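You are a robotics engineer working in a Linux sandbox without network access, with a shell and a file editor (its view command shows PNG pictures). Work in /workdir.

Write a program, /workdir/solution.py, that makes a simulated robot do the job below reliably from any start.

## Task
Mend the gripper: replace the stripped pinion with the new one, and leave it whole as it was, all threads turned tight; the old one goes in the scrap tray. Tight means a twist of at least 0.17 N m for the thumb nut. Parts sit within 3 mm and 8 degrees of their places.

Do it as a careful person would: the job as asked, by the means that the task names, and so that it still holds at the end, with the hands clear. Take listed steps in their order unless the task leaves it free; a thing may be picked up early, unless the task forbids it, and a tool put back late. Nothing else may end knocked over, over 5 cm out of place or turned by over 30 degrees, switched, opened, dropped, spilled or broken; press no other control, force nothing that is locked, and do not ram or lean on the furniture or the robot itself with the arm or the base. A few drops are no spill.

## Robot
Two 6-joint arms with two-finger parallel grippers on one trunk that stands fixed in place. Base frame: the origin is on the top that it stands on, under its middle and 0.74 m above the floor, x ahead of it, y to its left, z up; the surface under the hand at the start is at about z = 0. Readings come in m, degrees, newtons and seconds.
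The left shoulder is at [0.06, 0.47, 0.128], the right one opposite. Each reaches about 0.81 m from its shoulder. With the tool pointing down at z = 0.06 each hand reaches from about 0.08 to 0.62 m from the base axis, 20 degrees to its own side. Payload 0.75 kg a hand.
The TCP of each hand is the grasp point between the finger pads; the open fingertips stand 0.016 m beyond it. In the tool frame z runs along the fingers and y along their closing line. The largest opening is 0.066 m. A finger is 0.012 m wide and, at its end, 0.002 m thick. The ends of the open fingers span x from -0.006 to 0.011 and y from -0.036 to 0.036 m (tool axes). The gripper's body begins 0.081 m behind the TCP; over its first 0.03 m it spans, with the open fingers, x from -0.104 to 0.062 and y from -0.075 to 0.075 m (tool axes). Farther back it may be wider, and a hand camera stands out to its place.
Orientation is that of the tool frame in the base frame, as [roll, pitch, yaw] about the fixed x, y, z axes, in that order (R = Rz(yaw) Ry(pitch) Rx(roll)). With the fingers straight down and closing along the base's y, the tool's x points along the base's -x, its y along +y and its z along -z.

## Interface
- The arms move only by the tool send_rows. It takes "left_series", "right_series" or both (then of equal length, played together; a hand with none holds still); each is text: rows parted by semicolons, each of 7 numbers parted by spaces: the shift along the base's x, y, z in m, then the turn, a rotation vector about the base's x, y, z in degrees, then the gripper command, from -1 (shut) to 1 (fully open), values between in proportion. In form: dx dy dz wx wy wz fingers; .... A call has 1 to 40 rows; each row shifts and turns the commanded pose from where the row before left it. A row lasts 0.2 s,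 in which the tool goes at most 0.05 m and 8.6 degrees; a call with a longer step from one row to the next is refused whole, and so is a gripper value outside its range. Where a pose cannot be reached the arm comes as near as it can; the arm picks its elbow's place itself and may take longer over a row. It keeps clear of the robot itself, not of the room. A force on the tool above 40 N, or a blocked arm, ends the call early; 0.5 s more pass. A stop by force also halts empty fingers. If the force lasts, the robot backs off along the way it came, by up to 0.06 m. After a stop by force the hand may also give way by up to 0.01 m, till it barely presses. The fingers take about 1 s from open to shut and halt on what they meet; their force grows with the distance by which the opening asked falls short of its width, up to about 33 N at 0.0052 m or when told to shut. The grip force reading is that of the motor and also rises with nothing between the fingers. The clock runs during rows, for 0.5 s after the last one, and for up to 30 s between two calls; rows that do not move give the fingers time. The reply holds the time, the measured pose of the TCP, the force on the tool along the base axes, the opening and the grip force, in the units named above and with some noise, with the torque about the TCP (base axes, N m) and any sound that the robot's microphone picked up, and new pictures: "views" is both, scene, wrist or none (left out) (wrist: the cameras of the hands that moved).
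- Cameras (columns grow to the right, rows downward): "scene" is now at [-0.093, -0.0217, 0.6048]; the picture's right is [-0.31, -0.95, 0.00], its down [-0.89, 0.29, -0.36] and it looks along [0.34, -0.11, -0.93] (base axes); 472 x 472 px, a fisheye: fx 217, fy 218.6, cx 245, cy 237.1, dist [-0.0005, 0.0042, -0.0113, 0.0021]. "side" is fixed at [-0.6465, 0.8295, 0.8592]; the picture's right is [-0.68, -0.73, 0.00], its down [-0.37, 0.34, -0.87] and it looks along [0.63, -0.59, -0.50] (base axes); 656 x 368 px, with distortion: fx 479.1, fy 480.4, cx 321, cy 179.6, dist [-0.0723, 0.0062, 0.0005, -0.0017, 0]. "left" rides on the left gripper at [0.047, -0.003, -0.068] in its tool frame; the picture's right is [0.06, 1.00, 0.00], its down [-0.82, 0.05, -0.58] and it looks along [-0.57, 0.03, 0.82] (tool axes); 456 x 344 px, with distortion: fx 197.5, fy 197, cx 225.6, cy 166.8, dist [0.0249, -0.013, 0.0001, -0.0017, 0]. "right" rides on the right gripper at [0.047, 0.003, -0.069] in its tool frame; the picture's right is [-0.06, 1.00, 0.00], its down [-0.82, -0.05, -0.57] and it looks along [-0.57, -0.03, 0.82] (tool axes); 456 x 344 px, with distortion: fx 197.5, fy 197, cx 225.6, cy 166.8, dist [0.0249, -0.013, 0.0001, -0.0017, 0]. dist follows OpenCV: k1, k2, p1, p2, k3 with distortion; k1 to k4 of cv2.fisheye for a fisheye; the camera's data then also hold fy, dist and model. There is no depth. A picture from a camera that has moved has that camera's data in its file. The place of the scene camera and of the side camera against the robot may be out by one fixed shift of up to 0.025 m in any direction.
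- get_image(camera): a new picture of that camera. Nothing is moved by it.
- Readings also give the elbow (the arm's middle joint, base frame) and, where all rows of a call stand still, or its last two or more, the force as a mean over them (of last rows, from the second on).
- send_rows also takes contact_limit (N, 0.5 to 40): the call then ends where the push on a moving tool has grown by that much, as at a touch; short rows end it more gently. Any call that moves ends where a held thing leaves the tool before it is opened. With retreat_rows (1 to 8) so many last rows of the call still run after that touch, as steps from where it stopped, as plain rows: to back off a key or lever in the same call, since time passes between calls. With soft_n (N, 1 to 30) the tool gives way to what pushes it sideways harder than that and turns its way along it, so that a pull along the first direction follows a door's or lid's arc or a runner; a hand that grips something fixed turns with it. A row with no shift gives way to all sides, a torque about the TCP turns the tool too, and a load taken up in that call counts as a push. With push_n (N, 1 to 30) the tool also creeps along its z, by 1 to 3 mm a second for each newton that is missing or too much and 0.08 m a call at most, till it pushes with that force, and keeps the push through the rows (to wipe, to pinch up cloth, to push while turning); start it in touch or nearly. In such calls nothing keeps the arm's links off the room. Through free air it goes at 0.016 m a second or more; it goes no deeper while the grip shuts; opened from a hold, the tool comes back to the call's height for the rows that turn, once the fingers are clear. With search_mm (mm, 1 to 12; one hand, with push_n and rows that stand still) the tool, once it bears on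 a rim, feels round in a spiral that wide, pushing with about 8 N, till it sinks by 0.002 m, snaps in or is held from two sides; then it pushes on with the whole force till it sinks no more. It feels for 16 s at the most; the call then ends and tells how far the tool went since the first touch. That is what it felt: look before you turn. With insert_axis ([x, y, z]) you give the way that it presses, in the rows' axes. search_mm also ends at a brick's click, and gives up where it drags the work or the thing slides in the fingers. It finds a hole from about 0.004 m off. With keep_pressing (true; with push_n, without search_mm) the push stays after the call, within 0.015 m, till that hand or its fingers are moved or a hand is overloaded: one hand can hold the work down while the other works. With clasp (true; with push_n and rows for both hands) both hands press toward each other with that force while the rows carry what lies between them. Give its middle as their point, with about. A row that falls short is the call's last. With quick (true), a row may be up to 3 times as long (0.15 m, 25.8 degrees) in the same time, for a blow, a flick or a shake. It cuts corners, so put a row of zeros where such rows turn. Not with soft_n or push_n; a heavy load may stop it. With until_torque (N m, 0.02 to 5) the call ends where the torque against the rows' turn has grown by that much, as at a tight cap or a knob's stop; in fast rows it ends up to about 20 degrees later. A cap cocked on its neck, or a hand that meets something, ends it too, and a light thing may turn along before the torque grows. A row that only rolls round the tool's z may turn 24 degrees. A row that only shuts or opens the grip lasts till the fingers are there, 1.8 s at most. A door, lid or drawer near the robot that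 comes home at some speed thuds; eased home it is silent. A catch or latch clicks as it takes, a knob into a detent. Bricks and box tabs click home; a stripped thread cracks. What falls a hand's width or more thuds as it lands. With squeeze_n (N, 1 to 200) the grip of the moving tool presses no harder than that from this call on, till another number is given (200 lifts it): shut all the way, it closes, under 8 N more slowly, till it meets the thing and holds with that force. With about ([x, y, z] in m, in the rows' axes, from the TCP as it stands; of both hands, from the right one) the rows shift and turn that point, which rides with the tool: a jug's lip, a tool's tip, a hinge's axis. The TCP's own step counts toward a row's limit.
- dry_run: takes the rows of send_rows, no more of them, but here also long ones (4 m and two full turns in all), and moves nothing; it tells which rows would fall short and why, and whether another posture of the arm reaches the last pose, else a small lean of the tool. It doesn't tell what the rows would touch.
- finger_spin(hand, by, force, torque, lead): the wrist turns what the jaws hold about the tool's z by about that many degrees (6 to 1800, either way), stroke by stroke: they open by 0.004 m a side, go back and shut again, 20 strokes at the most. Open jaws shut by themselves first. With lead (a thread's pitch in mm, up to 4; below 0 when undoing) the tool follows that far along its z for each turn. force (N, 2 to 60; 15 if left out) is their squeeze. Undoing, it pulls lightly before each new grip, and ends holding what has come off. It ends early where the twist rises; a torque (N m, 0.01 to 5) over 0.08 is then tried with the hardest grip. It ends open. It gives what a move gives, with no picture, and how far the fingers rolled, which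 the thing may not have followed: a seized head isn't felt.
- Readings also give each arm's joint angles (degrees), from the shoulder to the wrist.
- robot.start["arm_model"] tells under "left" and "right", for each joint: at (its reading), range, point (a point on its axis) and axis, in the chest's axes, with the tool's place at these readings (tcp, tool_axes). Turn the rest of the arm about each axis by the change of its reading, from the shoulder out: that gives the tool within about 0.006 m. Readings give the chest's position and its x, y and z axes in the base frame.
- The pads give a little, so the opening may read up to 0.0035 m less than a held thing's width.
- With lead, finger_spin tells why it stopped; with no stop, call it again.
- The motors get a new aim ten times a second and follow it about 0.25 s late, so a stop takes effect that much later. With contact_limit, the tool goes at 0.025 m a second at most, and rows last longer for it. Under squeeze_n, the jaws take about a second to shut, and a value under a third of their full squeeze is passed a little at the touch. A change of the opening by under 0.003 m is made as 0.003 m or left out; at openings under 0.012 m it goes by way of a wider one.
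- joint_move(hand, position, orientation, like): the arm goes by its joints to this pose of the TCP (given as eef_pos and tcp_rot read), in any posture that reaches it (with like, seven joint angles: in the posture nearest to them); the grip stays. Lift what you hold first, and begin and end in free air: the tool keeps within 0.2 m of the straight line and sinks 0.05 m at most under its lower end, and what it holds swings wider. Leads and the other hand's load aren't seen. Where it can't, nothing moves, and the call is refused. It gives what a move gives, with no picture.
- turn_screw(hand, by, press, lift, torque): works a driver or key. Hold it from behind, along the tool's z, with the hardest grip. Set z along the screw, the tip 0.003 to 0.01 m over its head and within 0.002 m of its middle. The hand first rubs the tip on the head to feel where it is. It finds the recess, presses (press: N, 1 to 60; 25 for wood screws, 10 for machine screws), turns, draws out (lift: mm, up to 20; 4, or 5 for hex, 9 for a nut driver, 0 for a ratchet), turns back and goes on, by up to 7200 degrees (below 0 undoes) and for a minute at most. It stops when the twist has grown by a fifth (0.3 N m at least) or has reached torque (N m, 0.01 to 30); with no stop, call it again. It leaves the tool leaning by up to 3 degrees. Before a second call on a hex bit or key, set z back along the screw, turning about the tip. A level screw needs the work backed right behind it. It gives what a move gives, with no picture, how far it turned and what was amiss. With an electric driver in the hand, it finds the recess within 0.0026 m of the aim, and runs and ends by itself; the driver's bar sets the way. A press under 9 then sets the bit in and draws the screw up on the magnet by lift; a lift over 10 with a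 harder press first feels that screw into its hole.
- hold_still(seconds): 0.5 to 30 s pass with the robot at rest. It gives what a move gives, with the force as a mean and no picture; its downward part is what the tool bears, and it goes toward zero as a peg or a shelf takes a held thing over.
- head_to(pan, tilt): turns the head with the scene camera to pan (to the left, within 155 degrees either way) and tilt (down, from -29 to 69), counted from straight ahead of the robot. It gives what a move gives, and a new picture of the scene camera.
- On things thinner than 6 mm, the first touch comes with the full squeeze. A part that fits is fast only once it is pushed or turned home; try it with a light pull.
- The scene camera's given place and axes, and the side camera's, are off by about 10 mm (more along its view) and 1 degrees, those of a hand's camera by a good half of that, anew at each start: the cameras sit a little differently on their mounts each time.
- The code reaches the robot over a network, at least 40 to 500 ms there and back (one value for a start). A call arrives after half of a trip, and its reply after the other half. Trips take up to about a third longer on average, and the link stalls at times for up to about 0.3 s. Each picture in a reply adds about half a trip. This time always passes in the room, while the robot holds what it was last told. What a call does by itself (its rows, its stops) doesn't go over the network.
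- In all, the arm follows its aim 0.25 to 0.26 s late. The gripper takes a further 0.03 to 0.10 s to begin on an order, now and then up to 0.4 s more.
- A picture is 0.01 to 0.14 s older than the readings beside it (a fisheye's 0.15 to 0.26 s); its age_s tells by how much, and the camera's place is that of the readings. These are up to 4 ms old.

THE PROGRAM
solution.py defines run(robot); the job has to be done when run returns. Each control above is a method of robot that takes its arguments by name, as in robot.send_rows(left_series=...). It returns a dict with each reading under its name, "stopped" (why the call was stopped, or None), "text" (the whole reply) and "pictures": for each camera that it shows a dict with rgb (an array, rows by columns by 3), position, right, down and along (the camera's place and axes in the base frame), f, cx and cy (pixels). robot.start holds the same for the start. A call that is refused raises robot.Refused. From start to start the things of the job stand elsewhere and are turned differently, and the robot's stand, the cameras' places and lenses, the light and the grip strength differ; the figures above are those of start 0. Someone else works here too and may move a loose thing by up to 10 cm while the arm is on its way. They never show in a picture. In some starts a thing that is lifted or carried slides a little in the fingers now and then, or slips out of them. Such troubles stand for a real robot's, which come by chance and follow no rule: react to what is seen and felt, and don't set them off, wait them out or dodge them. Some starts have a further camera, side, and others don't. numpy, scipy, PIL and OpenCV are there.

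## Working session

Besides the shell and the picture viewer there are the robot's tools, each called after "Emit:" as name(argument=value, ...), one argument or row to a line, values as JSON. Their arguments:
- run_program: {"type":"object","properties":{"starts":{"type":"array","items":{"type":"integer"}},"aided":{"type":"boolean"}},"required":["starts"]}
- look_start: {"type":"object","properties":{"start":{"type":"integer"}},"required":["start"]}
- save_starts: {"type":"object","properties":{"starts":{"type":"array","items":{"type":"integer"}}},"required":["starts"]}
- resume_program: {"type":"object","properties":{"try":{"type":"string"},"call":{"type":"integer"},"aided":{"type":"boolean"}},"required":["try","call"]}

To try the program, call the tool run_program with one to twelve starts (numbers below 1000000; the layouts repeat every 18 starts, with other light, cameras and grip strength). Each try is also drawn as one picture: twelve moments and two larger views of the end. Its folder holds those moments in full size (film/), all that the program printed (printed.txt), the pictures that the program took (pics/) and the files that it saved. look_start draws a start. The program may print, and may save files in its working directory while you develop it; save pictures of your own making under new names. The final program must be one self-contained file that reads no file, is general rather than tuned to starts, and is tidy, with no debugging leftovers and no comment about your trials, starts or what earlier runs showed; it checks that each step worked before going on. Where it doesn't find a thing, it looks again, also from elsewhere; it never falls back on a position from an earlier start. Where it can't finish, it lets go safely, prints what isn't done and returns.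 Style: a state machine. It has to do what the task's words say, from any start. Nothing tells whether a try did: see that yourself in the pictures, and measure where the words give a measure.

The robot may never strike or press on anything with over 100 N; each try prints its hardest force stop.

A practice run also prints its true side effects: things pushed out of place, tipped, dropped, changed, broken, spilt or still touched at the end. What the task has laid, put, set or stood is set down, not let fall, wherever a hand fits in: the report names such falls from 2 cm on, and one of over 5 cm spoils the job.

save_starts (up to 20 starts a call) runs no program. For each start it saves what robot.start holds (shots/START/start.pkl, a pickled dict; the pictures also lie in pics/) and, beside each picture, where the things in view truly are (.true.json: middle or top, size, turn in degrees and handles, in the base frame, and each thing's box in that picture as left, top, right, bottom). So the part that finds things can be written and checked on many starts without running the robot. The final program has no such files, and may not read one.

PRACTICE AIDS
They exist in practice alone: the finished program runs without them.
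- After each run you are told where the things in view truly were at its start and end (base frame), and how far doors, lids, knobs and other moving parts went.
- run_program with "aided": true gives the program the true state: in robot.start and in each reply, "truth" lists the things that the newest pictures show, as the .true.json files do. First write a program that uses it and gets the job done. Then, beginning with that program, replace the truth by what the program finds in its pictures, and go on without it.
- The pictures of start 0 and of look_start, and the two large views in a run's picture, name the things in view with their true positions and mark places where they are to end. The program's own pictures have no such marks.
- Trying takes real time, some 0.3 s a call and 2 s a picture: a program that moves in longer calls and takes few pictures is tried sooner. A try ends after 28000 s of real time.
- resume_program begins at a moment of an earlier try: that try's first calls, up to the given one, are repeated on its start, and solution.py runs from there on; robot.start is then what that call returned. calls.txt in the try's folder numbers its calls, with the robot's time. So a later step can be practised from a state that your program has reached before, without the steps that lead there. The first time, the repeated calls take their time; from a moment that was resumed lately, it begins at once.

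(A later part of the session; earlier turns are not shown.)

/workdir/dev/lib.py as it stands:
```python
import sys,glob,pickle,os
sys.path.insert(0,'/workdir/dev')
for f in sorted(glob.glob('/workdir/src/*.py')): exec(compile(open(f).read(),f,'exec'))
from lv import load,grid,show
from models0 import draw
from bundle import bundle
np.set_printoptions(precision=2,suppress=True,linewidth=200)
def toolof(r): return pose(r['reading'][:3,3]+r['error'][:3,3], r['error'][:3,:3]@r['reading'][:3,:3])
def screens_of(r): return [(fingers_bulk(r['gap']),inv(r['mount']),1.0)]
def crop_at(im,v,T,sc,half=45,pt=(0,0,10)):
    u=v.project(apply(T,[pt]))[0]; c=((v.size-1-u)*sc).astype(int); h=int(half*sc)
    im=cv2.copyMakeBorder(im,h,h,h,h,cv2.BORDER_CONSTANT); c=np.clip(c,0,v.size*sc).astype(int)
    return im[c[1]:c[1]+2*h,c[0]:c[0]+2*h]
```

```bash
cd /workdir; cat src/50_eyes.py src/25_map.py
```

```text
# ---------------------------------------------------------------- seeing

class Eyes:
    """Keeps the bench's picture of things, and the hands' poses, in line with what the cameras show."""

    def __init__(self, robot, bench):
        self.robot, self.bench = robot, bench
        self.scene = None                   # the newest picture of the head's camera
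        self.scene_shift = np.zeros(3)      # by how much that camera's given place is out

    def overview(self, pan=0):
        self.scene = View(self.robot.head_to(pan=pan, tilt=69)["pictures"]["scene"])

    def look_round(self, find):
        """Take overviews in several directions till the finder sees its thing; tells whether it did."""
        for pan in (0, 25, -25):
            self.overview(pan)
            if find():
                return True
        return False

    def scene_chart(self, height=0.0):
        camera = shifted(self.scene.given, self.scene_shift)
        return Chart(self.scene, camera, height, self.bench_screens(camera, 6))

    def bench_screens(self, camera, margin):
        """The fixture and the leaflet, as far as they are known: no loose part is looked for in their place."""
        known = (self.bench.assembly(), self.bench.fixture, margin), (leaflet_shape(), self.bench.leaflet, 20)
        return [(shape, inv(camera) @ where, grown) for shape, where, grown in known if where is not None]

    def find_fixture(self):
        """Find the fixture in the overview by its blue plate; tells whether it was seen."""
        shape, seen_from, fits = self.bench.assembly(), inv(self.scene.given), []
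        for _, place, direction, _ in self.scene_chart(PLATE_TOP).blobs(BLUE, 60, 4):
            guess = seen_from @ pose((*place, 0), rot(((direction + 90) % 180 - 90) * Z))
            fits.append(fit_shape(self.scene, shape, guess, seen_from @ pose((*place, 90)), (1, 1, 6, 20, 20, 20),
                                  reaches=(4, 3, 2, 1.5)))
        best = max(fits, key=lambda fit: fit.support, default=None)
        if best is None or best.support < 0.38:
            return False
        found = self.scene.given @ best.pose
        middle = apply(found, 90 * Z)
        self.bench.fixture = pose((*middle[:2], 0), rot(heading(found) * Z))
        self.scene_shift = (90 - middle[2]) * Z
        return True

    def find_tray(self, hand=None, view=None):
        """Find the scrap tray by its colour, in the overview or in a hand's picture; tells whether it was seen."""
        chart = self.hand_chart(hand, view, 24) if hand else self.scene_chart(20)
        share, where = chart.rectangle(RED, TRAY_SIZE)
        if share > 0.35:
            self.bench.tray = where
        return share > 0.35

    def find_leaflet(self):
        """Find the leaflet in the overview by its white margin; tells whether it was seen."""
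        view, camera = self.scene, shifted(self.scene.given, self.scene_shift)
        places = np.mgrid[180:520:10, -260:261:10, :1].reshape(3, -1).T
        rim, guesses = leaflet_shape(step=30).rows, []
        inward = unit(np.cross(rim[:, 3:6], rot(LEAFLET_LEAN * Y) @ X))
        for yaw in range(-30, 31, 4):
            lines = [(rim[:, :3] + inset * inward) @ rot(-yaw * Z) + places[:, None] for inset in (6, -14)]
            pixels = view.project(apply(inv(camera), np.reshape(lines, (-1, 3)))).reshape(2, len(places), -1, 2)
            inner, outer = (np.log(view.colours(spots).mean(axis=2) + 8) for spots in pixels)
            contrast = (np.clip(inner - outer, -0.2, 0.2) * (outer > np.log(45))).mean(axis=1)
            guesses.append((contrast.max(), inv(camera) @ pose(places[contrast.argmax()], rot(yaw * Z))))
        guesses.sort(key=lambda pair: -pair[0])
        best = max((fit_shape(view, leaflet_shape(), guess, guess, (1, 1, 4, 15, 15, 6), self.bench_screens(camera, 3),
                              (6, 4, 3, 2, 1.5)) for _, guess in guesses[:3]), key=lambda fit: fit.support)
        if best.support > 0.6:
            ray, facing = camera[:3, :3] @ best.pose[:3, 3], rot(heading(camera @ best.pose) * Z)
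            self.bench.leaflet = pose(camera[:3, 3] - ray * camera[2, 3] / ray[2], facing)
        return best.support > 0.6

    @staticmethod
    def bare_table(chart):
        """Leave out of the chart the tray's red, the trunk's foot and what lies beyond the hands' ground."""
        chart.tone[cv2.dilate(np.uint8(chart.tone @ RED > 0.55), disc(7)) > 0] = 0
        chart.seen &= (CELLS[..., 0] > -30) & (CELLS[..., 0] < FAR) & (abs(CELLS[..., 1]) < WIDE)
        chart.seen &= (abs(CELLS) > FOOT).any(axis=2)
        return chart

    def hints(self, part):
        """Places in the overview that look like the part."""
        chart = self.bare_table(self.scene_chart(part.size[2] / 2))
        return [place for strength, place, _, tone in chart.blobs(part.tint, part.size[1] + 14, 8)
                if strength > 0.06 and part.off_colour(tone) < 2.2 and not self.taken(place, part)][:5]

    def taken(self, place, part):
        return any(other is not part and other.where in ("loose", "tray")
                   and np.linalg.norm(other.middle[:2] - place) < 14 for other in self.bench.parts)

    def hand_screens(self, hand):
        held = [(part.shape, inv(hand.mount) @ part.hold, 2.0) for part in self.bench.parts if part.where == "hand"]
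        return hand.screens() + held

    def hand_chart(self, hand, view, height):
        return Chart(view, hand.camera, height, self.hand_screens(hand) + self.bench_screens(hand.camera, 2.5))

    def track(self, hand, view, far_off=False):
        """Correct the hand's pose by how its camera sees the fixture; tells whether it was seen."""
        shape, screens = self.bench.assembly(), self.hand_screens(hand)
        guess, best = inv(hand.camera) @ self.bench.fixture, Fit()
        shape.solids += [planes @ inv(part.seat) for part in self.bench.parts if part.where == "lost"
                         for planes in part.shape.solids]       # a lost part may be in its seat after all

        def tried(near, start, reaches):
            fit = fit_shape(view, shape, near, inv(hand.mount), [3] * 3 + [12] * 3, screens, reaches, start)
            error = difference(hand.reading, self.bench.fixture @ inv(fit.pose) @ inv(hand.mount))
            return fit if fit.support > best.support and fit.count > 280 and np.linalg.norm(error[3:]) < 11 else best

        trials = [((0, 0, 0), 8), ((0, 0, 0), 24)]
        if far_off:
            trials += [(shift, 24) for radius in (30, 55) for shift in circle(0, 0, 0, radius, radius // 5)]
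        for shift, reach in trials:
            moved = guess @ pose(shift)
            reaches = (4, 3, 2, 1.5) if reach == 8 else (8, 6, 4, 3, 2, 1.5)
            best = tried(moved, slide_shape(view, shape, moved, screens, reach), reaches)
            for _ in range(3 * (0.3 < best.support < 0.7)):     # the racks' teeth also match a pitch or two further on
                before = best
                for side in (-1, 1):
                    best = tried(moved, before.pose @ pose(side * RACK_PITCH * Y), (4, 3, 2, 1.5))
                if best.support < before.support + 0.02:
                    break
            if best.support > 0.52:
                break
        if best.support > 0.38:
            hand.correct(self.bench.fixture @ inv(best.pose) @ inv(hand.mount))
        return best.support > 0.38

    def anchor(self, hand):
        """Let the hand's own readings say where the fixture stands, rather than the head's camera."""
        shift = -hand.error[:3, 3] * (1, 1, 0)
        hand.error = shifted(hand.error, shift)
        self.bench.fixture = shifted(self.bench.fixture, shift)
        self.scene_shift = self.scene_shift + shift

    @staticmethod
    def match(hand, view, part, guess, sigma, screens, slide=0, reaches=(5, 3, 2, 1.5, 1.5)):
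        """Fit a part near its guessed pose; gives the fit and the pose that it means."""
        seen_from = inv(hand.camera)
        frame = seen_from @ pose(apply(guess, part.size[2] / 2 * Z))
        start = slide_shape(view, part.shape, seen_from @ guess, screens, slide) if slide else None
        fit = fit_shape(view, part.shape, seen_from @ guess, frame, sigma, screens, reaches, start)
        return fit, hand.camera @ fit.pose

    @staticmethod
    def evidence(view, part, fit, screens, grey):
        """A fit's score, weighed by how well the part's colour fills its outline and ends there."""
        inner, band = silhouette(view, part.shape, fit.pose, screens)
        if fit.score < 0 or min(len(inner), len(band)) < 30:
            return 0.0
        tone, around = np.median(inner, axis=0), np.median(band, axis=0)
        if min(part.off_colour(tone - grey), part.off_colour(tone - around)) > 1:
            return 0.0
        inner, band = (np.linalg.norm(tones, axis=1) + 0.6 * tones @ unit(np.array(part.tint))
                       for tones in (inner - around, band - around))
        return fit.score * max(2 * np.mean(inner[:, None] > band) - 1, 0)

    def see_again(self, hand, view, part, slide=12, just_seen=True):
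        """Look for a loose part close to where it was; tells whether it is there."""
        screens = self.hand_screens(hand) + self.bench_screens(hand.camera, 1.5)
        fit, found = self.match(hand, view, part, part.pose, (3, 3, 8, 12, 12, 4), screens, slide)
        evidence = self.evidence(view, part, fit, screens, self.hand_chart(hand, view, 0).grey) / part.proof
        seen = evidence > 0.6 or (just_seen and fit.support > 0.33)
        if seen:
            part.pose = found
        return seen

    def spot(self, hand, view, part, strictness, near=None):
        """Look for a part, however it lies, anywhere in the picture or near a place; tells whether it is there."""
        screens = self.hand_screens(hand) + self.bench_screens(hand.camera, 1.5)
        grey, best = self.hand_chart(hand, view, 0).grey, (0, None)
        angles = {*part.rests, 28, *[152] * (180 in part.rests)}
        for (place, direction), angle in itertools.product(self.patches(hand, view, part, near), angles):
            guesses = self.ways_to_lie(part, place, direction, angle)
            fit, found = self.best_match(hand, view, part, guesses, place[2], screens)
            evidence = self.evidence(view, part, fit, screens, grey)
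            merit = evidence * part.likelihood(found, place[2])
            if evidence > strictness * part.proof and merit > best[0]:
                best = merit, found
        if best[1] is not None:
            part.pose = best[1]
        return best[1] is not None

    def best_match(self, hand, view, part, guesses, ground, screens):
        """Take the guess that fits best, and turn it a little every way for as long as it fits better."""
        def merit(match):
            return match[0].score * part.likelihood(match[1], ground) ** 0.5

        sigma, middle = (8, 8, 10, 12, 12, 3), pose(part.size[2] / 2 * Z)
        slide = min(round(9 * view.focal[0] / np.linalg.norm(guesses[0][:3, 3] - hand.camera[:3, 3])), 14)
        best = max((self.match(hand, view, part, guess, sigma, screens, slide, (4, 2)) for guess in guesses), key=merit)
        nudges = [0 * Z, *circle(0, 0, 0, 14, 4), *[9 * Z, -9 * Z] * (part.spins == TEETH)]
        for _ in range(4 * (best[0].support > 0.2)):
            before = best
            guesses = [best[1] @ middle @ pose(axes=rot(nudge)) @ inv(middle) for nudge in nudges]
            best = max((self.match(hand, view, part, guess, sigma, screens, 0, (3, 2, 1.5)) for guess in guesses),
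                       key=merit)
            if merit(best) < merit(before) + 0.05 * part.proof:
                break
        return best

    def patches(self, hand, view, part, near):
        """Patches of the part's colour, on the table or on the fixture: the point of the ground and the direction."""
        on_fixture = abs((CELLS - self.bench.fixture[:2, 3]) @ self.bench.fixture[:2, :2])
        middle, radius = (hand.camera[:2, 3], 260) if near is None else (near[:2], 25)
        for ground, extent in ((0, (np.inf, np.inf)), (DECK + 2, (48, 86)), (PLATE_TOP, (52, 34))):
            if ground > hand.camera[2, 3] - 70 or (near is not None and abs(near[2] - ground) > 45):
                continue
            chart = self.bare_table(self.hand_chart(hand, view, ground + part.size[2] / 2))
            chart.seen &= (on_fixture < extent).all(axis=2)
            yield from [((*place, ground), direction)
                        for _, place, direction, tone in chart.blobs(part.tint, part.size[1] + 14, 12)
                        if np.linalg.norm(place - middle) < radius and part.off_colour(tone) < 1.5
                        and not self.taken(place, part)][:4]
            if near is not None:
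                yield (*middle, ground), heading(part.pose)

    @staticmethod
    def ways_to_lie(part, place, direction, angle):
        if not part.round and part.pose is not None:
            direction += 180 * round((heading(part.pose) - direction) / 180)
        leans = circle(0, 0, 0, angle, 1 + round(11 * np.sin(np.radians(angle))))
        spins = (0, 9, -9) if part.spins == TEETH and len(leans) < 8 else (0,)
        return [part.resting(place, rot(lean) @ rot((direction + spin) * Z)) for lean in leans for spin in spins]

    def see_on_pin(self, hand, view, part, anywhere=False):
        """Measure how high a part sits on its pin; tells whether it is there."""
        screens = self.hand_screens(hand) + [(self.bench.assembly(part), inv(hand.camera) @ self.bench.fixture, -0.3)]
        rises = np.arange(0, part.pin_top - part.seat[2, 3], 2.5) if anywhere else part.rise + np.array((0, -2.5, 2.5))
        fits = [self.match(hand, view, part, shifted(self.bench.fixture @ part.seat, rise * Z),
                           (1, 1, 3, 0.3, 0.3, 3), screens) for rise in rises]
        fit, found = max(fits, key=lambda pair: pair[0].support)
        seen = fit.support > 0.45 or self.evidence(
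            view, part, fit, screens, self.hand_chart(hand, view, 0).grey) > 0.1 * part.proof
        if seen:
            part.rise = found[2, 3] - part.seat[2, 3]
        return seen

    def see_hold(self, hand, view, part):
        """Measure how a part lies between the fingers; tells whether it was seen there."""
        seen_from, screens = inv(hand.mount), hand.screens()
        frame = seen_from @ pose(apply(part.hold, part.size[2] / 2 * Z))
        guess, spin = seen_from @ part.hold, 6 if part.round else 1
        fits = [fit_shape(view, part.shape, guess, frame, (0.7, 3, spin, 2.5, 0.5, 2.5), screens, (3, 2, 1.5, 1.5))]
        if fits[0].support < 0.6:       # it may have slid or turned
            for angle in (0, 9, -9) if part.spins == TEETH else (0,):
                turned = guess @ pose(axes=rot(angle * Z))
                fits.append(fit_shape(view, part.shape, turned, frame, (1, 10, spin, 6, 0.7, 6), screens,
                                      start=slide_shape(view, part.shape, turned, screens, 16)))
        best = max(fits, key=lambda fit: fit.support)
        if best.support > 0.36:
            part.hold = hand.mount @ best.pose
        return best.support > 0.36


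# ---------------------------------------------------------------- the table from above

CELL = 2.5
CELLS = np.stack(np.meshgrid(np.arange(-100, 650, CELL), np.arange(-560, 560, CELL), indexing="ij"), axis=-1)


def blur(image, millimetres):
    return cv2.GaussianBlur(image.astype(np.float32), (0, 0), millimetres / CELL)


def disc(millimetres):
    return cv2.getStructuringElement(cv2.MORPH_ELLIPSE, (int(millimetres / CELL) | 1,) * 2)


class Chart:
    """A picture, laid flat on a level plane; screens (shape, pose in the camera's frame, margin) are left out."""

    def __init__(self, view, camera, height=0.0, screens=()):
        points = apply(inv(camera), np.c_[CELLS.reshape(-1, 2), np.full(CELLS.size // 2, height)])
        pixels = view.project(points).reshape(CELLS.shape)
        self.tone = np.log(view.colours(pixels) + 8)
        ahead = points[:, 2] > (0.2 if view.fisheye else 0.55) * np.linalg.norm(points, axis=1)
        self.seen = view.inside(pixels) & ahead.reshape(CELLS.shape[:2])
        coarse = self.seen[::3, ::3].copy()
        points = points.reshape(*CELLS.shape[:2], 3)[::3, ::3]
        for screen, where, margin in screens:
            coarse[coarse] = ~screen.hides(where, points[coarse], margin)
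        self.seen &= np.kron(coarse, np.ones((3, 3), bool))[:self.seen.shape[0], :self.seen.shape[1]]
        table = self.seen & (abs(CELLS - (200, 0)) < (260, 420)).all(axis=2) & (np.ptp(self.tone, axis=2) < 0.4)
        self.grey = np.median(self.tone[table], axis=0) if table.any() else np.full(3, 5.0)
        self.tone -= self.grey

    def blobs(self, tint, width, count=6):
        """Patches of a tint, narrower than width, the clearest first: (strength, middle, direction, tone)."""
        level = blur(np.maximum(self.tone @ np.array(tint, float), -0.3), 2.0)
        ground = cv2.erode(np.where(self.seen, level, np.float32(9)), disc(width))
        ground = cv2.dilate(np.where(self.seen, ground, np.float32(-9)), disc(width))
        excess = np.where(self.seen, level - ground, 0)
        strength, found = blur(excess, width / 6), []
        for _ in range(count):
            peak = np.unravel_index(strength.argmax(), strength.shape)
            if strength[peak] < 0.04:
                break
            labels = cv2.connectedComponents((blur(excess, width / 12) > 0.55 * strength[peak]).astype(np.uint8))[1]
            distance = np.linalg.norm(CELLS - CELLS[peak], axis=2)
            patch = (labels == labels[peak]) & (distance < 1.5 * width)
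            if labels[peak] and patch.sum() > 3:
                length = np.linalg.eigh(np.cov(CELLS[patch].T))[1][:, 1]
                found.append((strength[peak], CELLS[patch].mean(axis=0), np.degrees(np.arctan2(*length[::-1])),
                              np.median(self.tone[patch], axis=0)))
                strength[patch] = 0
            strength[distance < 0.55 * width] = 0
        return found

    def rectangle(self, tint, size):
        """Where a rectangle of that size covers most of the tint: the share of it that has the tint, and its pose."""
        dark = self.tone.mean(axis=2) < -0.7
        votes = self.seen * np.where(self.tone @ np.array(tint, float) > 0.4, 1, np.where(dark, 0, -1))
        offsets = np.stack(np.meshgrid(*[CELL * np.arange(-38, 39)] * 2, indexing="ij"), axis=-1)
        best = 0.0, None
        for yaw in range(0, 180, 5):
            cover = blur((abs(offsets @ rot(yaw * Z)[:2, :2]) < np.array(size) / 2).all(axis=2), 4.0)
            shares = cv2.filter2D(votes.astype(np.float32), -1, cover / cover.sum())
            if shares.max() > best[0]:
                best = shares.max(), pose((*CELLS[np.unravel_index(shares.argmax(), shares.shape)], 0), rot(yaw * Z))
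        return best

    def free_room(self):
        """For each cell, how far the bare table extends round it."""
        tone = blur(self.tone, 3.0)
        slope = np.sqrt(sum(np.sum(part ** 2, axis=2) for part in np.gradient(tone, axis=(0, 1))))
        bare = self.seen & (slope < 0.045) & (np.ptp(tone, axis=2) < 0.2) & (tone.mean(axis=2) > -0.75)
        specks = cv2.morphologyEx((~bare).astype(np.uint8), cv2.MORPH_OPEN, np.ones((2, 2), np.uint8))
        return CELL * cv2.distanceTransform(np.pad(1 - specks, 1), cv2.DIST_L2, 5)[1:-1, 1:-1]
```

```bash
cd /workdir; cat src/10_vision.py src/20_models.py
```

```text
import contextlib
import itertools
from dataclasses import dataclass

import cv2
import numpy as np
from scipy.spatial import ConvexHull
from scipy.spatial.transform import Rotation

X, Y, Z = np.eye(3)


# ---------------------------------------------------------------- geometry

def rot(vector):
    return Rotation.from_rotvec(vector, degrees=True).as_matrix()


def turn_of(matrix):
    return Rotation.from_matrix(matrix[:3, :3]).as_rotvec(degrees=True)


def pose(place=(0, 0, 0), axes=None):
    matrix = np.eye(4)
    matrix[:3, 3] = place
    if axes is not None:
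        matrix[:3, :3] = axes
    return matrix


def inv(matrix):
    return pose(-matrix[:3, :3].T @ matrix[:3, 3], matrix[:3, :3].T)


def apply(matrix, points):
    return np.asarray(points, float) @ matrix[:3, :3].T + matrix[:3, 3]


def unit(vectors):
    return vectors / np.maximum(np.linalg.norm(vectors, axis=-1, keepdims=True), 1e-9)


def circle(x, y, z, radius, count, phase=0.0):
    angles = np.radians(phase) + np.arange(count) * 2 * np.pi / count
    return np.c_[x + radius * np.cos(angles), y + radius * np.sin(angles), np.full(count, z)]


def rectangle(x0, x1, y0, y1, z):
    return np.array([(x0, y0, z), (x1, y0, z), (x1, y1, z), (x0, y1, z)], float)


class Shape:
    """Edge samples, to be matched in pictures, and convex solids, which hide things."""

    def __init__(self, step=1.3):
        self.step = step
        self.rows = np.zeros((0, 8))      # point, tangent, radius of a round flank, weight
        self.solids = []

    def line(self, a, b, radius=0.0, weight=1.0):
        a, b = np.array(a, float), np.array(b, float)
        count = max(1, int(np.linalg.norm(b - a) / self.step))
        points = a + np.outer((np.arange(count) + 0.5) / count, b - a)
        rest = np.tile([*unit(b - a), radius, weight], (count, 1))
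        self.rows = np.vstack([self.rows, np.c_[points, rest]])

    def loop(self, corners, weight=1.0):
        for a, b in zip(corners, np.roll(corners, -1, axis=0)):
            self.line(a, b, weight=weight)

    def ring(self, x, y, z, radius, weight=1.0):
        points = circle(x, y, z, radius, max(12, int(2 * np.pi * radius / self.step)))
        tangents = unit(np.cross(Z, points - (x, y, z)))
        self.rows = np.vstack([self.rows, np.c_[points, tangents, np.tile([0, weight], (len(points), 1))]])

    def rod(self, a, b, radius, weight=1.0):
        self.line(a, b, radius, weight)
        self.line(a, b, -radius, weight)

    def solid(self, *point_sets):
        planes = ConvexHull(np.vstack(point_sets)).equations
        self.solids.append(planes[np.unique(planes.round(4), axis=0, return_index=True)[1]])

    def prism(self, lower, upper, weight=1.0):
        self.solid(lower, upper)
        self.loop(lower, weight)
        self.loop(upper, weight)
        for a, b in zip(lower, upper):
            self.line(a, b, weight=weight)

    def box(self, x0, x1, y0, y1, z0, z1, weight=1.0):
        self.prism(rectangle(x0, x1, y0, y1, z0), rectangle(x0, x1, y0, y1, z1), weight)

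    def cylinder(self, x, y, z0, z1, radius, weight=1.0):
        self.solid(circle(x, y, z0, radius, 18), circle(x, y, z1, radius, 18))
        self.ring(x, y, z0, radius, weight)
        self.ring(x, y, z1, radius, weight)
        self.rod((x, y, z0), (x, y, z1), radius, weight)

    def add(self, other, where=np.eye(4)):
        rows = other.rows.copy()
        rows[:, :3] = apply(where, rows[:, :3])
        rows[:, 3:6] = rows[:, 3:6] @ where[:3, :3].T
        self.rows = np.vstack([self.rows, rows])
        self.solids += [planes @ inv(where) for planes in other.solids]
        return self

    def contour(self, in_camera):
        """The edge samples and their tangents in the camera's frame."""
        points = apply(in_camera, self.rows[:, :3])
        tangents = self.rows[:, 3:6] @ in_camera[:3, :3].T
        radius = self.rows[:, 6:7]
        across = points - tangents * np.sum(points * tangents, axis=1, keepdims=True)
        sine = np.minimum(abs(radius) / np.maximum(np.linalg.norm(across, axis=1, keepdims=True), 1e-6), 1)
        side = unit(np.cross(tangents, points))
        return points + radius * np.sqrt(1 - sine ** 2) * side - abs(radius) * sine * unit(across), tangents

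    def hides(self, in_camera, points, margin):
        """Which points of the camera's frame lie behind the solids, grown by margin."""
        if not self.solids or not len(points):
            return np.zeros(len(points), bool)
        planes = np.vstack(self.solids) @ inv(in_camera)
        starts = np.cumsum([0] + [len(s) for s in self.solids[:-1]])
        slope = (points @ planes[:, :3].T).astype(np.float32)
        slope[slope == 0] = 1e-9
        cut = (margin - planes[:, 3]).astype(np.float32) / slope
        enter = np.maximum.reduceat(np.where(slope < 0, cut, 0), starts, axis=1)
        leave = np.minimum.reduceat(np.where(slope > 0, cut, 1), starts, axis=1)
        return (enter < leave).any(axis=1)


# ---------------------------------------------------------------- pictures

class View:
    """One picture with its lens."""

    def __init__(self, picture):
        self.rgb = np.ascontiguousarray(picture["rgb"])
        self.size = np.array(self.rgb.shape[1::-1])
        self.focal = np.array([picture["f"], picture.get("fy", picture["f"])])
        self.centre = np.array([picture["cx"], picture["cy"]])
        self.dist = np.array(picture.get("dist", np.zeros(5)), float)
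        self.fisheye = picture.get("model") == "fisheye"
        self.given = pose(1000 * np.array(picture["position"]), Rotation.from_matrix(
            np.array([picture["right"], picture["down"], picture["along"]]).T).as_matrix())
        self.smooth = cv2.GaussianBlur(self.rgb.astype(np.float32), (0, 0), 0.7)

    def project(self, points):
        points = np.atleast_2d(points)
        flat = points[:, :2] / np.maximum(points[:, 2:], 1e-3)
        square = np.sum(flat ** 2, axis=1, keepdims=True)
        if self.fisheye:
            angle = np.arctan(np.sqrt(square))
            bent = angle * (1 + sum(k * angle ** (2 * i + 2) for i, k in enumerate(self.dist)))
            return self.centre + self.focal * unit(flat) * bent
        k1, k2, p1, p2, k3 = self.dist
        square = np.minimum(square, 3.0)
        x, y = flat[:, :1], flat[:, 1:]
        skew = np.c_[2 * p1 * x * y + p2 * (square + 2 * x * x), p1 * (square + 2 * y * y) + 2 * p2 * x * y]
        return self.centre + self.focal * (flat * (1 + square * (k1 + square * (k2 + square * k3))) + skew)

    def rays(self, pixels):
        pixels = np.array(pixels, float).reshape(-1, 1, 2)
        lens = np.array([[self.focal[0], 0, self.centre[0]], [0, self.focal[1], self.centre[1]], [0, 0, 1]])
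        undistort = cv2.fisheye.undistortPoints if self.fisheye else cv2.undistortPoints
        flat = undistort(pixels, lens, self.dist).reshape(-1, 2)
        return unit(np.c_[flat, np.ones(len(flat))])

    def inside(self, pixels, border=3):
        return np.all((pixels >= border) & (pixels < self.size - border), axis=-1)

    def colours(self, pixels):
        pixels = np.atleast_2d(pixels).astype(np.float32)
        grid = pixels if pixels.ndim == 3 else pixels[:, None]
        found = cv2.remap(self.smooth, grid, None, cv2.INTER_LINEAR, borderMode=cv2.BORDER_REPLICATE)
        return found.reshape(*pixels.shape[:-1], 3)

    def edges(self, pixels, normals, reach):
        """Along each normal: the offset and the clarity (0 to 1) of every edge within reach."""
        offsets = np.arange(-reach - 1.5, reach + 1.6, 0.5)
        line = pixels[:, None] + offsets[None, :, None] * normals[:, None]
        along = (normals[:, ::-1] * (1, -1))[:, None]
        profile = sum(self.colours(line + k * along) for k in (-1, 0, 1)) / 3
        slope = np.linalg.norm(profile[:, 2:] - profile[:, :-2], axis=2)
        twist = np.linalg.norm(self.colours(line + along) - self.colours(line - along), axis=2)[:, 2:-2] / 2
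        left, middle, right = slope[:, :-2], slope[:, 1:-1], slope[:, 2:]
        peak = (middle > left) & (middle >= right)
        shift = 0.25 * (left - right) / np.minimum(left - 2 * middle + right, -1e-6)
        floor = 4.0 + 0.05 * profile[:, 2:-2].mean(axis=2)
        clarity = middle ** 2 / (middle ** 2 + floor ** 2 + 4 * twist ** 2)
        return offsets[2:-2] + np.clip(shift, -0.5, 0.5), np.where(peak, clarity, 0) ** 2


def outline(view, shape, in_camera, keep=slice(None)):
    """The shape's edge samples: in the camera's frame, as pixels, and their normals in the picture."""
    points, tangents = (part[keep] for part in shape.contour(in_camera))
    pixels = view.project(points)
    along = unit(view.project(points + 0.05 * tangents) - pixels)
    return points, pixels, along[:, ::-1] * (1, -1)


def visible(view, shape, in_camera, screens):
    points, tangents = shape.contour(in_camera)
    keep = np.flatnonzero((points[:, 2] > 15) & view.inside(view.project(points)) & (shape.rows[:, 7] > 0)
                          & (abs(np.sum(unit(points) * tangents, axis=1)) < 0.985))
    for screen, where, margin in [*screens, (shape, in_camera, -0.15)]:
        keep = keep[~screen.hides(where, points[keep], margin)]
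    return keep


@dataclass
class Fit:
    pose: np.ndarray = None     # the shape in the camera's frame
    count: int = 0              # how many of its visible edge samples the picture confirms
    missed: int = 0             # and how many it doesn't
    distinct: int = 0           # the confirmed ones, with those that coincide in the picture counted once

    @property
    def support(self):
        return self.count / max(self.count + self.missed, 1)

    @property
    def score(self):
        return 1.3 * self.distinct - 0.3 * self.missed


def fit_shape(view, shape, guess, frame, sigma, screens=(), reaches=(5, 3, 2, 1.5, 1.5), start=None):
    """Move the shape from its guess till its edges lie on those of the picture.

    sigma says how far the guess may be out: three turns about, and three shifts along, the axes of frame.
    """
    weights = 1 / np.array(sigma, float) ** 2
    now = guess if start is None else start
    result = Fit(now)
    for reach in reaches:
        keep = visible(view, shape, now, screens)
        if len(keep) < 8:
            return Fit(now)
        points, pixels, normals = outline(view, shape, now, keep)
        offsets, clarity = view.edges(pixels, normals, reach)
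        local = apply(inv(frame), points)
        moves = [np.radians(np.cross(axis, local)) for axis in (X, Y, Z)] + [X, Y, Z]
        jacobian = np.stack([np.sum((view.project(points + 0.01 * move @ frame[:3, :3].T) - pixels) * normals, axis=1)
                             for move in moves], axis=1) / 0.01
        gone = inv(frame) @ now @ inv(guess) @ frame
        gone = np.r_[turn_of(gone), gone[:3, 3]]
        step = np.zeros(6)
        rows = np.arange(len(keep))
        for width in reach * np.array([0.6, 0.45, 0.35, 0.3]):
            misses = offsets - (jacobian @ step)[:, None]
            scores = clarity / (1 + (misses / width) ** 2) ** 2
            best = scores.argmax(axis=1)
            trust = scores[rows, best] * shape.rows[keep, 7] / max(width, 0.6) ** 2
            normal = jacobian.T @ (jacobian * trust[:, None]) + np.diag(weights)
            step = step + np.linalg.solve(normal, jacobian.T @ (trust * misses[rows, best]) - weights * (gone + step))
        now = frame @ pose(step[3:], rot(step[:3])) @ inv(frame) @ now
        good = (abs(misses[rows, best]) < 0.8) & (clarity[rows, best] > 0.15)
        cells = np.round(pixels[good] * points[:, 2].mean() / view.focal / shape.step) @ (1, 10000)
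        result = Fit(now, good.sum(), (~good).sum(), len(np.unique(cells)))
    return result


def slide_shape(view, shape, guess, screens, reach):
    """The guess, shifted across the picture by up to reach pixels to where most of its edges are found."""
    keep = visible(view, shape, guess, screens)
    if len(keep) < 8:
        return guess
    keep = keep[::1 + len(keep) // 500]
    points, pixels, normals = outline(view, shape, guess, keep)
    offsets, clarity = view.edges(pixels, normals, round(reach * 1.45))
    clarity = cv2.GaussianBlur(clarity.astype(np.float32), (0, 0), 2.5, sigmaY=0.01)
    steps = np.arange(-reach, reach + 1.0)
    shifts = np.stack(np.meshgrid(steps, steps), axis=-1).reshape(-1, 2)
    columns = np.round(2 * (shifts @ normals.T) + (clarity.shape[1] - 1) / 2).astype(int)
    best = shifts[clarity[np.arange(len(keep)), np.clip(columns, 0, clarity.shape[1] - 1)].sum(axis=1).argmax()]
    return pose((*(best * np.median(points[:, 2]) / view.focal), 0)) @ guess


def silhouette(view, shape, in_camera, screens):
    """The picture's tones inside the shape's outline and in a band round it; none if it is mostly hidden."""
    points = apply(in_camera, shape.rows[:, :3])
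    spots = view.project(points)
    pixels = np.stack(np.meshgrid(*np.linspace(spots.min(axis=0) - 8, spots.max(axis=0) + 8, 40).T), axis=-1)
    pixels = pixels.reshape(-1, 2)
    rays, free = view.rays(pixels) * np.linalg.norm(points.mean(axis=0)), view.inside(pixels)
    for screen, where, margin in screens:
        free &= ~screen.hides(where, rays, margin)
    inner, rim, outer = (shape.hides(in_camera, 2 * rays, margin) for margin in (-0.6, 1.5, 5))
    free &= (free & inner).sum() > 0.45 * inner.sum()
    tones = np.log(view.colours(pixels) + 8)
    return tones[inner & free], tones[outer & ~rim & free]


# ---------------------------------------------------------------- the things (mm; origin under the middle, z up)

STUD_X = 36.0           # the studs stand on either side of the shaft
DECK = 74.0             # top of the housing
PLATE_TOP, SHAFT_TOP, STUD_TOP, JAW_TOP = 114.0, 117.0, 126.0, 151.5
TEETH = 14
RACK_PITCH = 2 * np.pi
LEAFLET_WIDTH, LEAFLET_HEIGHT, LEAFLET_LEAN = 420.0, 302.0, 28.5
TIP = 16.0              # fingertips beyond the TCP
PAD_X = 2.5             # middle of the finger pads, along the tool's x


def pin_shape(radius, tip_radius, bottom, top):
    shape = Shape()
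    shape.solid(circle(0, 0, bottom, radius, 12), circle(0, 0, top - 2, radius, 12), circle(0, 0, top, tip_radius, 12))
    shape.rod(bottom * Z, (top - 2) * Z, radius)
    shape.ring(0, 0, top, tip_radius)
    return shape


def fixture_shape():
    half = Shape()
    half.box(-15.7, 15.7, 54.4, 81.0, DECK, 89.6)
    jaw = [(60.3, 89.6), (80.9, 89.6), (80.9, 102.1), (67.1, JAW_TOP), (60.3, JAW_TOP)]
    half.prism(*[np.array([(x, y, z) for y, z in jaw]) for x in (-9.7, 9.7)])
    half.box(-8.9, 8.9, 57.4, 60.3, 120.2, JAW_TOP)
    half.solid(*[rectangle(-23.8, -16.5, -27.8, 79.8, z) for z in (DECK, 81.9)])
    for z in (DECK, 81.9):
        half.line((-23.8, -27.8, z), (-23.8, 79.8, z))
    for y in (-27.8, 79.8):
        half.line((-23.8, y, 81.9), (-16.5, y, 81.9))
    for y in RACK_PITCH * np.arange(-3.5, 8):
        for side in (-1, 1):
            half.line((-12.0, y + side * 0.7, 81.9), (-16.5, y + side * 2.4, 81.9))
    half.prism(circle(STUD_X, 0, DECK, 6.95, 6), circle(STUD_X, 0, 106, 6.95, 6))
    half.add(pin_shape(3.0, 2.0, 106, STUD_TOP), pose(STUD_X * X))
    shape = Shape(1.9)
    core = [rectangle(-42.6, 42.6, -81.5, 81.5, z) for z in (41, DECK - 3)]
    bulge = unit(np.array([way for way in np.ndindex(3, 3, 3) if way != (1, 1, 1)]) - 1.0)
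    shape.solid(*[corner + 3 * bulge for corner in np.vstack(core)])
    for lower, upper in zip(*core):
        shape.rod(lower, upper, 3)
    for corners in core:
        for a, b in zip(corners, np.roll(corners, 1, axis=0)):
            shape.rod(a, b, 3)
    shape.box(-63.5, 63.5, -73.6, 73.6, 0, 7.7)
    return shape.add(half).add(half, pose(axes=rot(180 * Z))).add(pin_shape(4.0, 2.6, DECK, SHAFT_TOP))


def plate_shape():
    shape = Shape()
    shape.box(-49, 49, -19.9, 19.9, 0, 8)
    for x, radius in ((-STUD_X, 3.8), (0, 4.9), (STUD_X, 3.8)):
        shape.ring(x, 0, 8, radius)
    return shape


def nut_shape():
    shape = Shape(0.9)
    shape.cylinder(0, 0, 0, 9.4, 6.55)
    shape.cylinder(0, 0, 9.4, 20, 12.5)
    for z in (0, 20):
        shape.ring(0, 0, z, 3.35)
    return shape


def bush_shape():
    shape = Shape(0.9)
    shape.cylinder(0, 0, 0, 11.4, 10.0)
    for z in (0, 11.4):
        shape.ring(0, 0, z, 4.4)
    return shape


def pinion_shape():
    """A tooth points along x."""
    tooth, lower = Shape(0.9), np.array([(11.5, -1.85, 0), (16, -0.8, 0), (16, 0.8, 0), (11.5, 1.85, 0)])
    upper = lower + 8 * Z
    tooth.solid(lower, upper)
    for k in range(3):
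        tooth.line(upper[k], upper[k + 1])
        tooth.line(lower[k], lower[k + 1], weight=0.4)
    for k in (1, 2):
        tooth.line(lower[k], upper[k], weight=0.6)
    shape = Shape(0.9)
    shape.solid(circle(0, 0, 0, 11.5, TEETH), circle(0, 0, 8, 11.5, TEETH))
    shape.cylinder(0, 0, 8, 20, 8.95)
    for z in (0, 20):
        shape.ring(0, 0, z, 4.25)
    for k in range(TEETH):
        shape.add(tooth, pose(axes=rot(k * 360 / TEETH * Z)))
    return shape


def leaflet_shape(step=6.0):
    """The leaflet's edge and the room behind it; the origin is the middle of its foot."""
    shape, side = Shape(step), LEAFLET_WIDTH / 2
    corners = rectangle(0, LEAFLET_HEIGHT, -side, side, 0) @ rot((90 - LEAFLET_LEAN) * Y)
    shape.loop(corners)
    shape.solid(corners + 2 * X, corners * (1, 1, 0) + 2 * X)
    return shape


def fingers_shape(gap):
    """The robot's own fingers in the tool's frame."""
    shape = Shape(0.9)
    for side in (1, -1):
        finger = Shape(0.9)
        finger.line((-1.4, 0.2, TIP), (-22.5, 5.85, -45))
        finger.line((-1.4, 0.2, TIP), (8.6, 0.2, TIP), weight=3)
        finger.line((8.6, 1.75, TIP), (16.0, 17, -20))
        shape.add(finger, pose((0, side * gap / 2, 0), np.diag([1.0, side, 1.0])))
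    return shape


def finger_corners(gap):
    blade = [(-1.3, 0, TIP), (8.7, 0, TIP), (-1.3, 2, TIP), (8.7, 2, TIP),
             (-26, 6, -55), (23, 6, -45), (23, 28, -45), (-26, 28, -55)]
    root = [(x, y, z) for x, z in ((-19, -40), (18, -30), (28, -45), (28, -80), (-19, -80)) for y in (4, 40)]
    return [(np.array(points) + (0, gap / 2, 0)) * (1, side, 1) for side in (1, -1) for points in (blade, root)]


def fingers_bulk(gap):
    shape = Shape()
    for corners in finger_corners(gap):
        shape.solid(corners)
    return shape


def skin(solids, spacing):
    """Points all over the faces of convex solids, given by their corners."""
    points = [np.vstack(solids)]
    for corners in solids:
        for a, b, c in corners[ConvexHull(corners).simplices]:
            count = 1 + int(np.linalg.norm([b - a, c - a, c - b], axis=1).max() / spacing)
            u, v = np.nonzero(np.add.outer(range(count + 1), range(count + 1)) <= count)
            points.append(a + (np.outer(u, b - a) + np.outer(v, c - a)) / count)
    points = np.vstack(points)
    return points[np.unique(np.round(points / spacing), axis=0, return_index=True)[1]]


BODY = skin([np.vstack([rectangle(*box[:4], z) for z in box[4:]]) for box in (
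    (-40, 35, -76, 76, -115, -80), (-40, 40, -40, 40, -240, -115),
    (-105, -40, -26, 26, -140, -88), (34, 63, -16, 16, -92, -60))], 10.0)
```

```bash
cd /workdir; cat dev/lg.sh; cat dev/log.py; cat dev/mc.py; ls runs/026_start318; tail -c 5000 runs/026_start318/printed.txt
```

```text
#!/bin/bash
# lg.sh RUN [pattern to drop]: condensed log
grep -v "^    t \|^  look\|truth" /workdir/runs/$1*/log.txt | cut -c1-${2:-170}


# ---- dev logging
import pickle, time, traceback, functools
np.set_printoptions(precision=2, suppress=True, linewidth=200)
LOG = []
LOGF = open('log.txt', 'w')
NCALL = [0]
def note(*a):
    print(*a, file=LOGF, flush=True)
def _look2(self):
    reply = self.robot.get_image(camera=self.side)
    v = View(reply["pictures"][self.side])
    B = JOB[0].bench if JOB else None
    v.rec = dict(picture=reply["pictures"][self.side], side=self.side, reading=self.reading.copy(), error=self.error.copy(), mount=self.mount.copy(), gap=self.gap, truth=reply.get('truth'), t=self.reply['t'], fits=[], n=len(LOG), tag=STATE[0],
                 bench=None if B is None else dict(fixture=B.fixture, leaflet=B.leaflet, tray=B.tray, parts=[(p.where, p.pose, p.rise, p.hold) for p in B.parts]))
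    LOG.append(v.rec)
    note('  look', len(LOG)-1, self.side, 't', self.reply['t'])
    if reply.get('truth'):
        note('    truth', [(t['name'][:9], [round(1000*c) for c in t['centre']], t.get('yaw'), t.get('tilt')) for t in reply['truth'] if 'centre' in t and t['name'].split()[-1] in ('nut', 'pinion', 'plate', 'bush', 'spacer')])
    return v
Hand.look = _look2
_take = Hand.take
def _take2(self, reply):
    _take(self, reply)
    s = self.side
    note('    t %.1f' % reply['t'], s[0], 'p', self.tool[:3, 3].round(1), 'r', turn_of(self.tool[:3, :3] @ DOWN.T).round(1), 'gap %.1f' % self.gap, 'gf', reply[s + '_grip_force'], 'F', reply[s + '_wrist_force'], 'tw %.2f' % self.twist(), 'q5', reply[s + '_joint angles'][6], (reply['stopped'] or '')[:150])
    extra = [l for l in reply['text'].split('\n') if not l.startswith(('t:', 'left_', 'right_', 'chest', 'head pan')) and 'joints allow' not in l and l.strip() and not l.startswith('stopped')]
    if extra: note('      TEXT', ' | '.join(extra))
Hand.take = _take2
def dump():
    pickle.dump(LOG, open('log.pkl', 'wb'))
JOB, STATE = [], ['']
_fit_shape = fit_shape
FITS = []
def fit_shape(view, shape, *a, **k):
    f = _fit_shape(view, shape, *a, **k); FITS.append(f); return f
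def _wrap_eye(name):
    f = getattr(Eyes, name)
    def g(self, hand, view, *a, **k):
        FITS.clear(); t0 = time.process_time()
        r = f(self, hand, view, *a, **k)
        part = a[0] if a and isinstance(a[0], Part) else None
        sup = [(round(x.support, 2), x.count) for x in sorted(FITS, key=lambda x: -x.support)[:3]]
        if name == 'track': info = ('err', hand.error[:3, 3], turn_of(hand.error)); T = self.bench.fixture
        elif name == 'see_hold': info = ('hold', part.hold[:3, 3], turn_of(part.hold @ pose(axes=DOWN))); T = hand.tool @ part.hold
        elif name == 'see_on_pin': info = ('rise %.2f' % part.rise,); T = self.bench.fixture @ part.on_pin
        else: info = ('at', part.pose[:3, 3], 'tilt %.1f yaw %.1f' % (tilt(part.pose), heading(part.pose))) if part.pose is not None else (); T = part.pose
        note('   ', name, part.name if part else '', r, str(sup).replace('np.float64', ''), len(FITS), *info, '%.1fs' % (time.process_time() - t0))
        if T is not None: view.rec['fits'].append((name, part.name if part else 'fixture', r, inv(hand.camera) @ T))
        view.rec['tool'] = hand.tool
        return r
    setattr(Eyes, name, g)
for _n in ('track', 'see_again', 'spot', 'see_on_pin', 'see_hold'): _wrap_eye(_n)
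_overview = Eyes.overview
def _overview2(self, pan=0):
    pic = self.robot.head_to(pan=pan, tilt=69)["pictures"]["scene"]; self.scene = View(pic)
    LOG.append(dict(picture=pic, n=len(LOG), side='scene', tag=STATE[0], shift=self.scene_shift, fits=[])); note('  look', len(LOG)-1, 'scene')
Eyes.overview = _overview2
def _snapshot(job):
    B = job.bench
    return dict(t=max(h.reply['t'] for h in job.hands), state=STATE[0], hands=[dict(error=h.error, lead=h.lead.copy(), bias=h.bias.copy(), grip=h.grip, aim=h.aim, mount=h.mount) for h in job.hands],
                hand=None if job.hand is None else job.hands.index(job.hand), plan=[(B.parts.index(p), g) for p, g in job.plan], fixture=B.fixture, leaflet=B.leaflet, tray=B.tray, shift=job.eyes.scene_shift,
                parts=[{k: v for k, v in vars(p).items() if k in ('where', 'pose', 'rise', 'hold')} for p in B.parts], extra={k: v for k, v in vars(job).items() if k in ('friction', 'surveyed')}, calls=NCALL[0])
SNAPS = []
def _wrap_state(name):
    f = getattr(Job, name)
    @functools.wraps(f)
    def g(self):
        STATE[0] = name; SNAPS.append(_snapshot(self))
        note('STATE', len(SNAPS)-1, name, self.plan[0][0].name if self.plan else '', self.plan[0][1] if self.plan else '', 't', SNAPS[-1]['t'], 'calls', NCALL[0])
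        try: return f(self)
        except Exception as e:
            note('TROUBLE', name, repr(e)); raise
    setattr(Job, name, g)
for _n in 'survey register take_off unscrew pick_up lift park scrap fit release screw tighten finish recover give_up locate carry'.split():
    if hasattr(Job, _n): _wrap_state(_n)
class _Counting:
    def __init__(s, robot): s._r = robot
    def __getattr__(s, k):
        v = getattr(s._r, k)
        if k in ('start', 'Refused'): return v
        def g(**kw): NCALL[0] += 1; return v(**kw)
        return g
RESUME = None
def run(robot):
    t0 = time.time()
    try:
        job = Job(_Counting(robot)); JOB.append(job)
        if RESUME:
            s = pickle.load(open(f'/workdir/runs/{RESUME[0]}/snaps.pkl', 'rb'))[RESUME[1]]; B = job.bench
            for h, d in zip(job.hands, s['hands']): vars(h).update(d)
            for p, d in zip(B.parts, s['parts']): vars(p).update(d)
            job.hand = None if s['hand'] is None else job.hands[s['hand']]; job.plan = [(B.parts[i], g) for i, g in s['plan']]
            B.fixture, B.leaflet, B.tray, job.eyes.scene_shift = s['fixture'], s['leaflet'], s['tray'], s['shift']; vars(job).update(s['extra'])
            NCALL[0] += s['calls']; job.eyes.overview()
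            job.survey = getattr(job, RESUME[2] if len(RESUME) > 2 else s['state'])
        job.run()
        print('left', len(job.plan), 'looks', len(LOG), 'calls', NCALL[0], 'real %.0f' % (time.time() - t0), 'cpu %.0f' % time.process_time())
    except Exception:
        note(traceback.format_exc()); print(traceback.format_exc()[-700:])
    finally:
        dump(); pickle.dump(SNAPS, open('snaps.pkl', 'wb'))
"""which landed parts can be gripped"""
exec(open('/workdir/dev/lib.py').read())
class R:
    Refused=ValueError
    def __init__(s,n): s.start=pickle.load(open(f'/workdir/shots/{n}/start.pkl','rb'))
    def get_image(s,camera): return s.start
def job_of(run,k):
    job=Job(R(0)); s=pickle.load(open(f'/workdir/runs/{run}/snaps.pkl','rb'))[k]; B=job.bench
    for p,d in zip(B.parts,s['parts']): vars(p).update(d)
    B.fixture,B.leaflet,B.tray=s['fixture'],s['leaflet'],s['tray']; job.hand=job.hands[0]
    job.plan=[(B.parts[i],g) for i,g in s['plan']]
    return job,s
if __name__=='__main__':
    for run,pat in (('025_start300',33),('025_start303',17),('025_start307',10),('025_start308',19),('025_start304',19)):
        S=pickle.load(open(f'/workdir/runs/{run}/snaps.pkl','rb'))
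        k=next(i for i in range(pat,len(S)) if S[i]['state']=='recover' and S[i-1]['state']=='pick_up'); job,s=job_of(run,k); part=job.part
        print(run,k,part.name,part.where,apply(inv(job.bench.fixture),part.middle),tilt(part.pose),(inv(job.bench.fixture)@part.pose)[:3,2])
        import time; t0=time.time()
        try:
            hand,grip=job.choose_grip(part,job.hands[:1] if job.goal=='tray' else job.hands); tool=part.pose@grip
            print('   ',hand.side,'width',part.width,'tool',apply(inv(job.bench.fixture),tool[:3,3]),turn_of(tool[:3,:3]@DOWN.T),'tilt %.0f'%tilt(tool,-Z),'crowd',job.bench.crowding([tool],part.opening,part),'%.1fs'%(time.time()-t0))
        except Trouble as e: print('   ',e,'%.1fs'%(time.time()-t0))
calls.txt
film
film.png
log.pkl
log.txt
pics
printed.txt
snaps.pkl
solution.py
park: dropped on purpose
park: dropped on purpose
lift: dropped on purpose
pick_up: no hand can get at the new pinion
pick_up: no hand can get at the new pinion
pick_up: no hand can get at the new pinion
pick_up: no hand can get at the new pinion
pick_up: no hand can get at the new pinion
pick_up: no hand can get at the new pinion
pick_up: no hand can get at the new pinion
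pick_up: no hand can get at the new pinion
FAILED new pinion seat
left 0 looks 119 calls 838 real 1745 cpu 305
```

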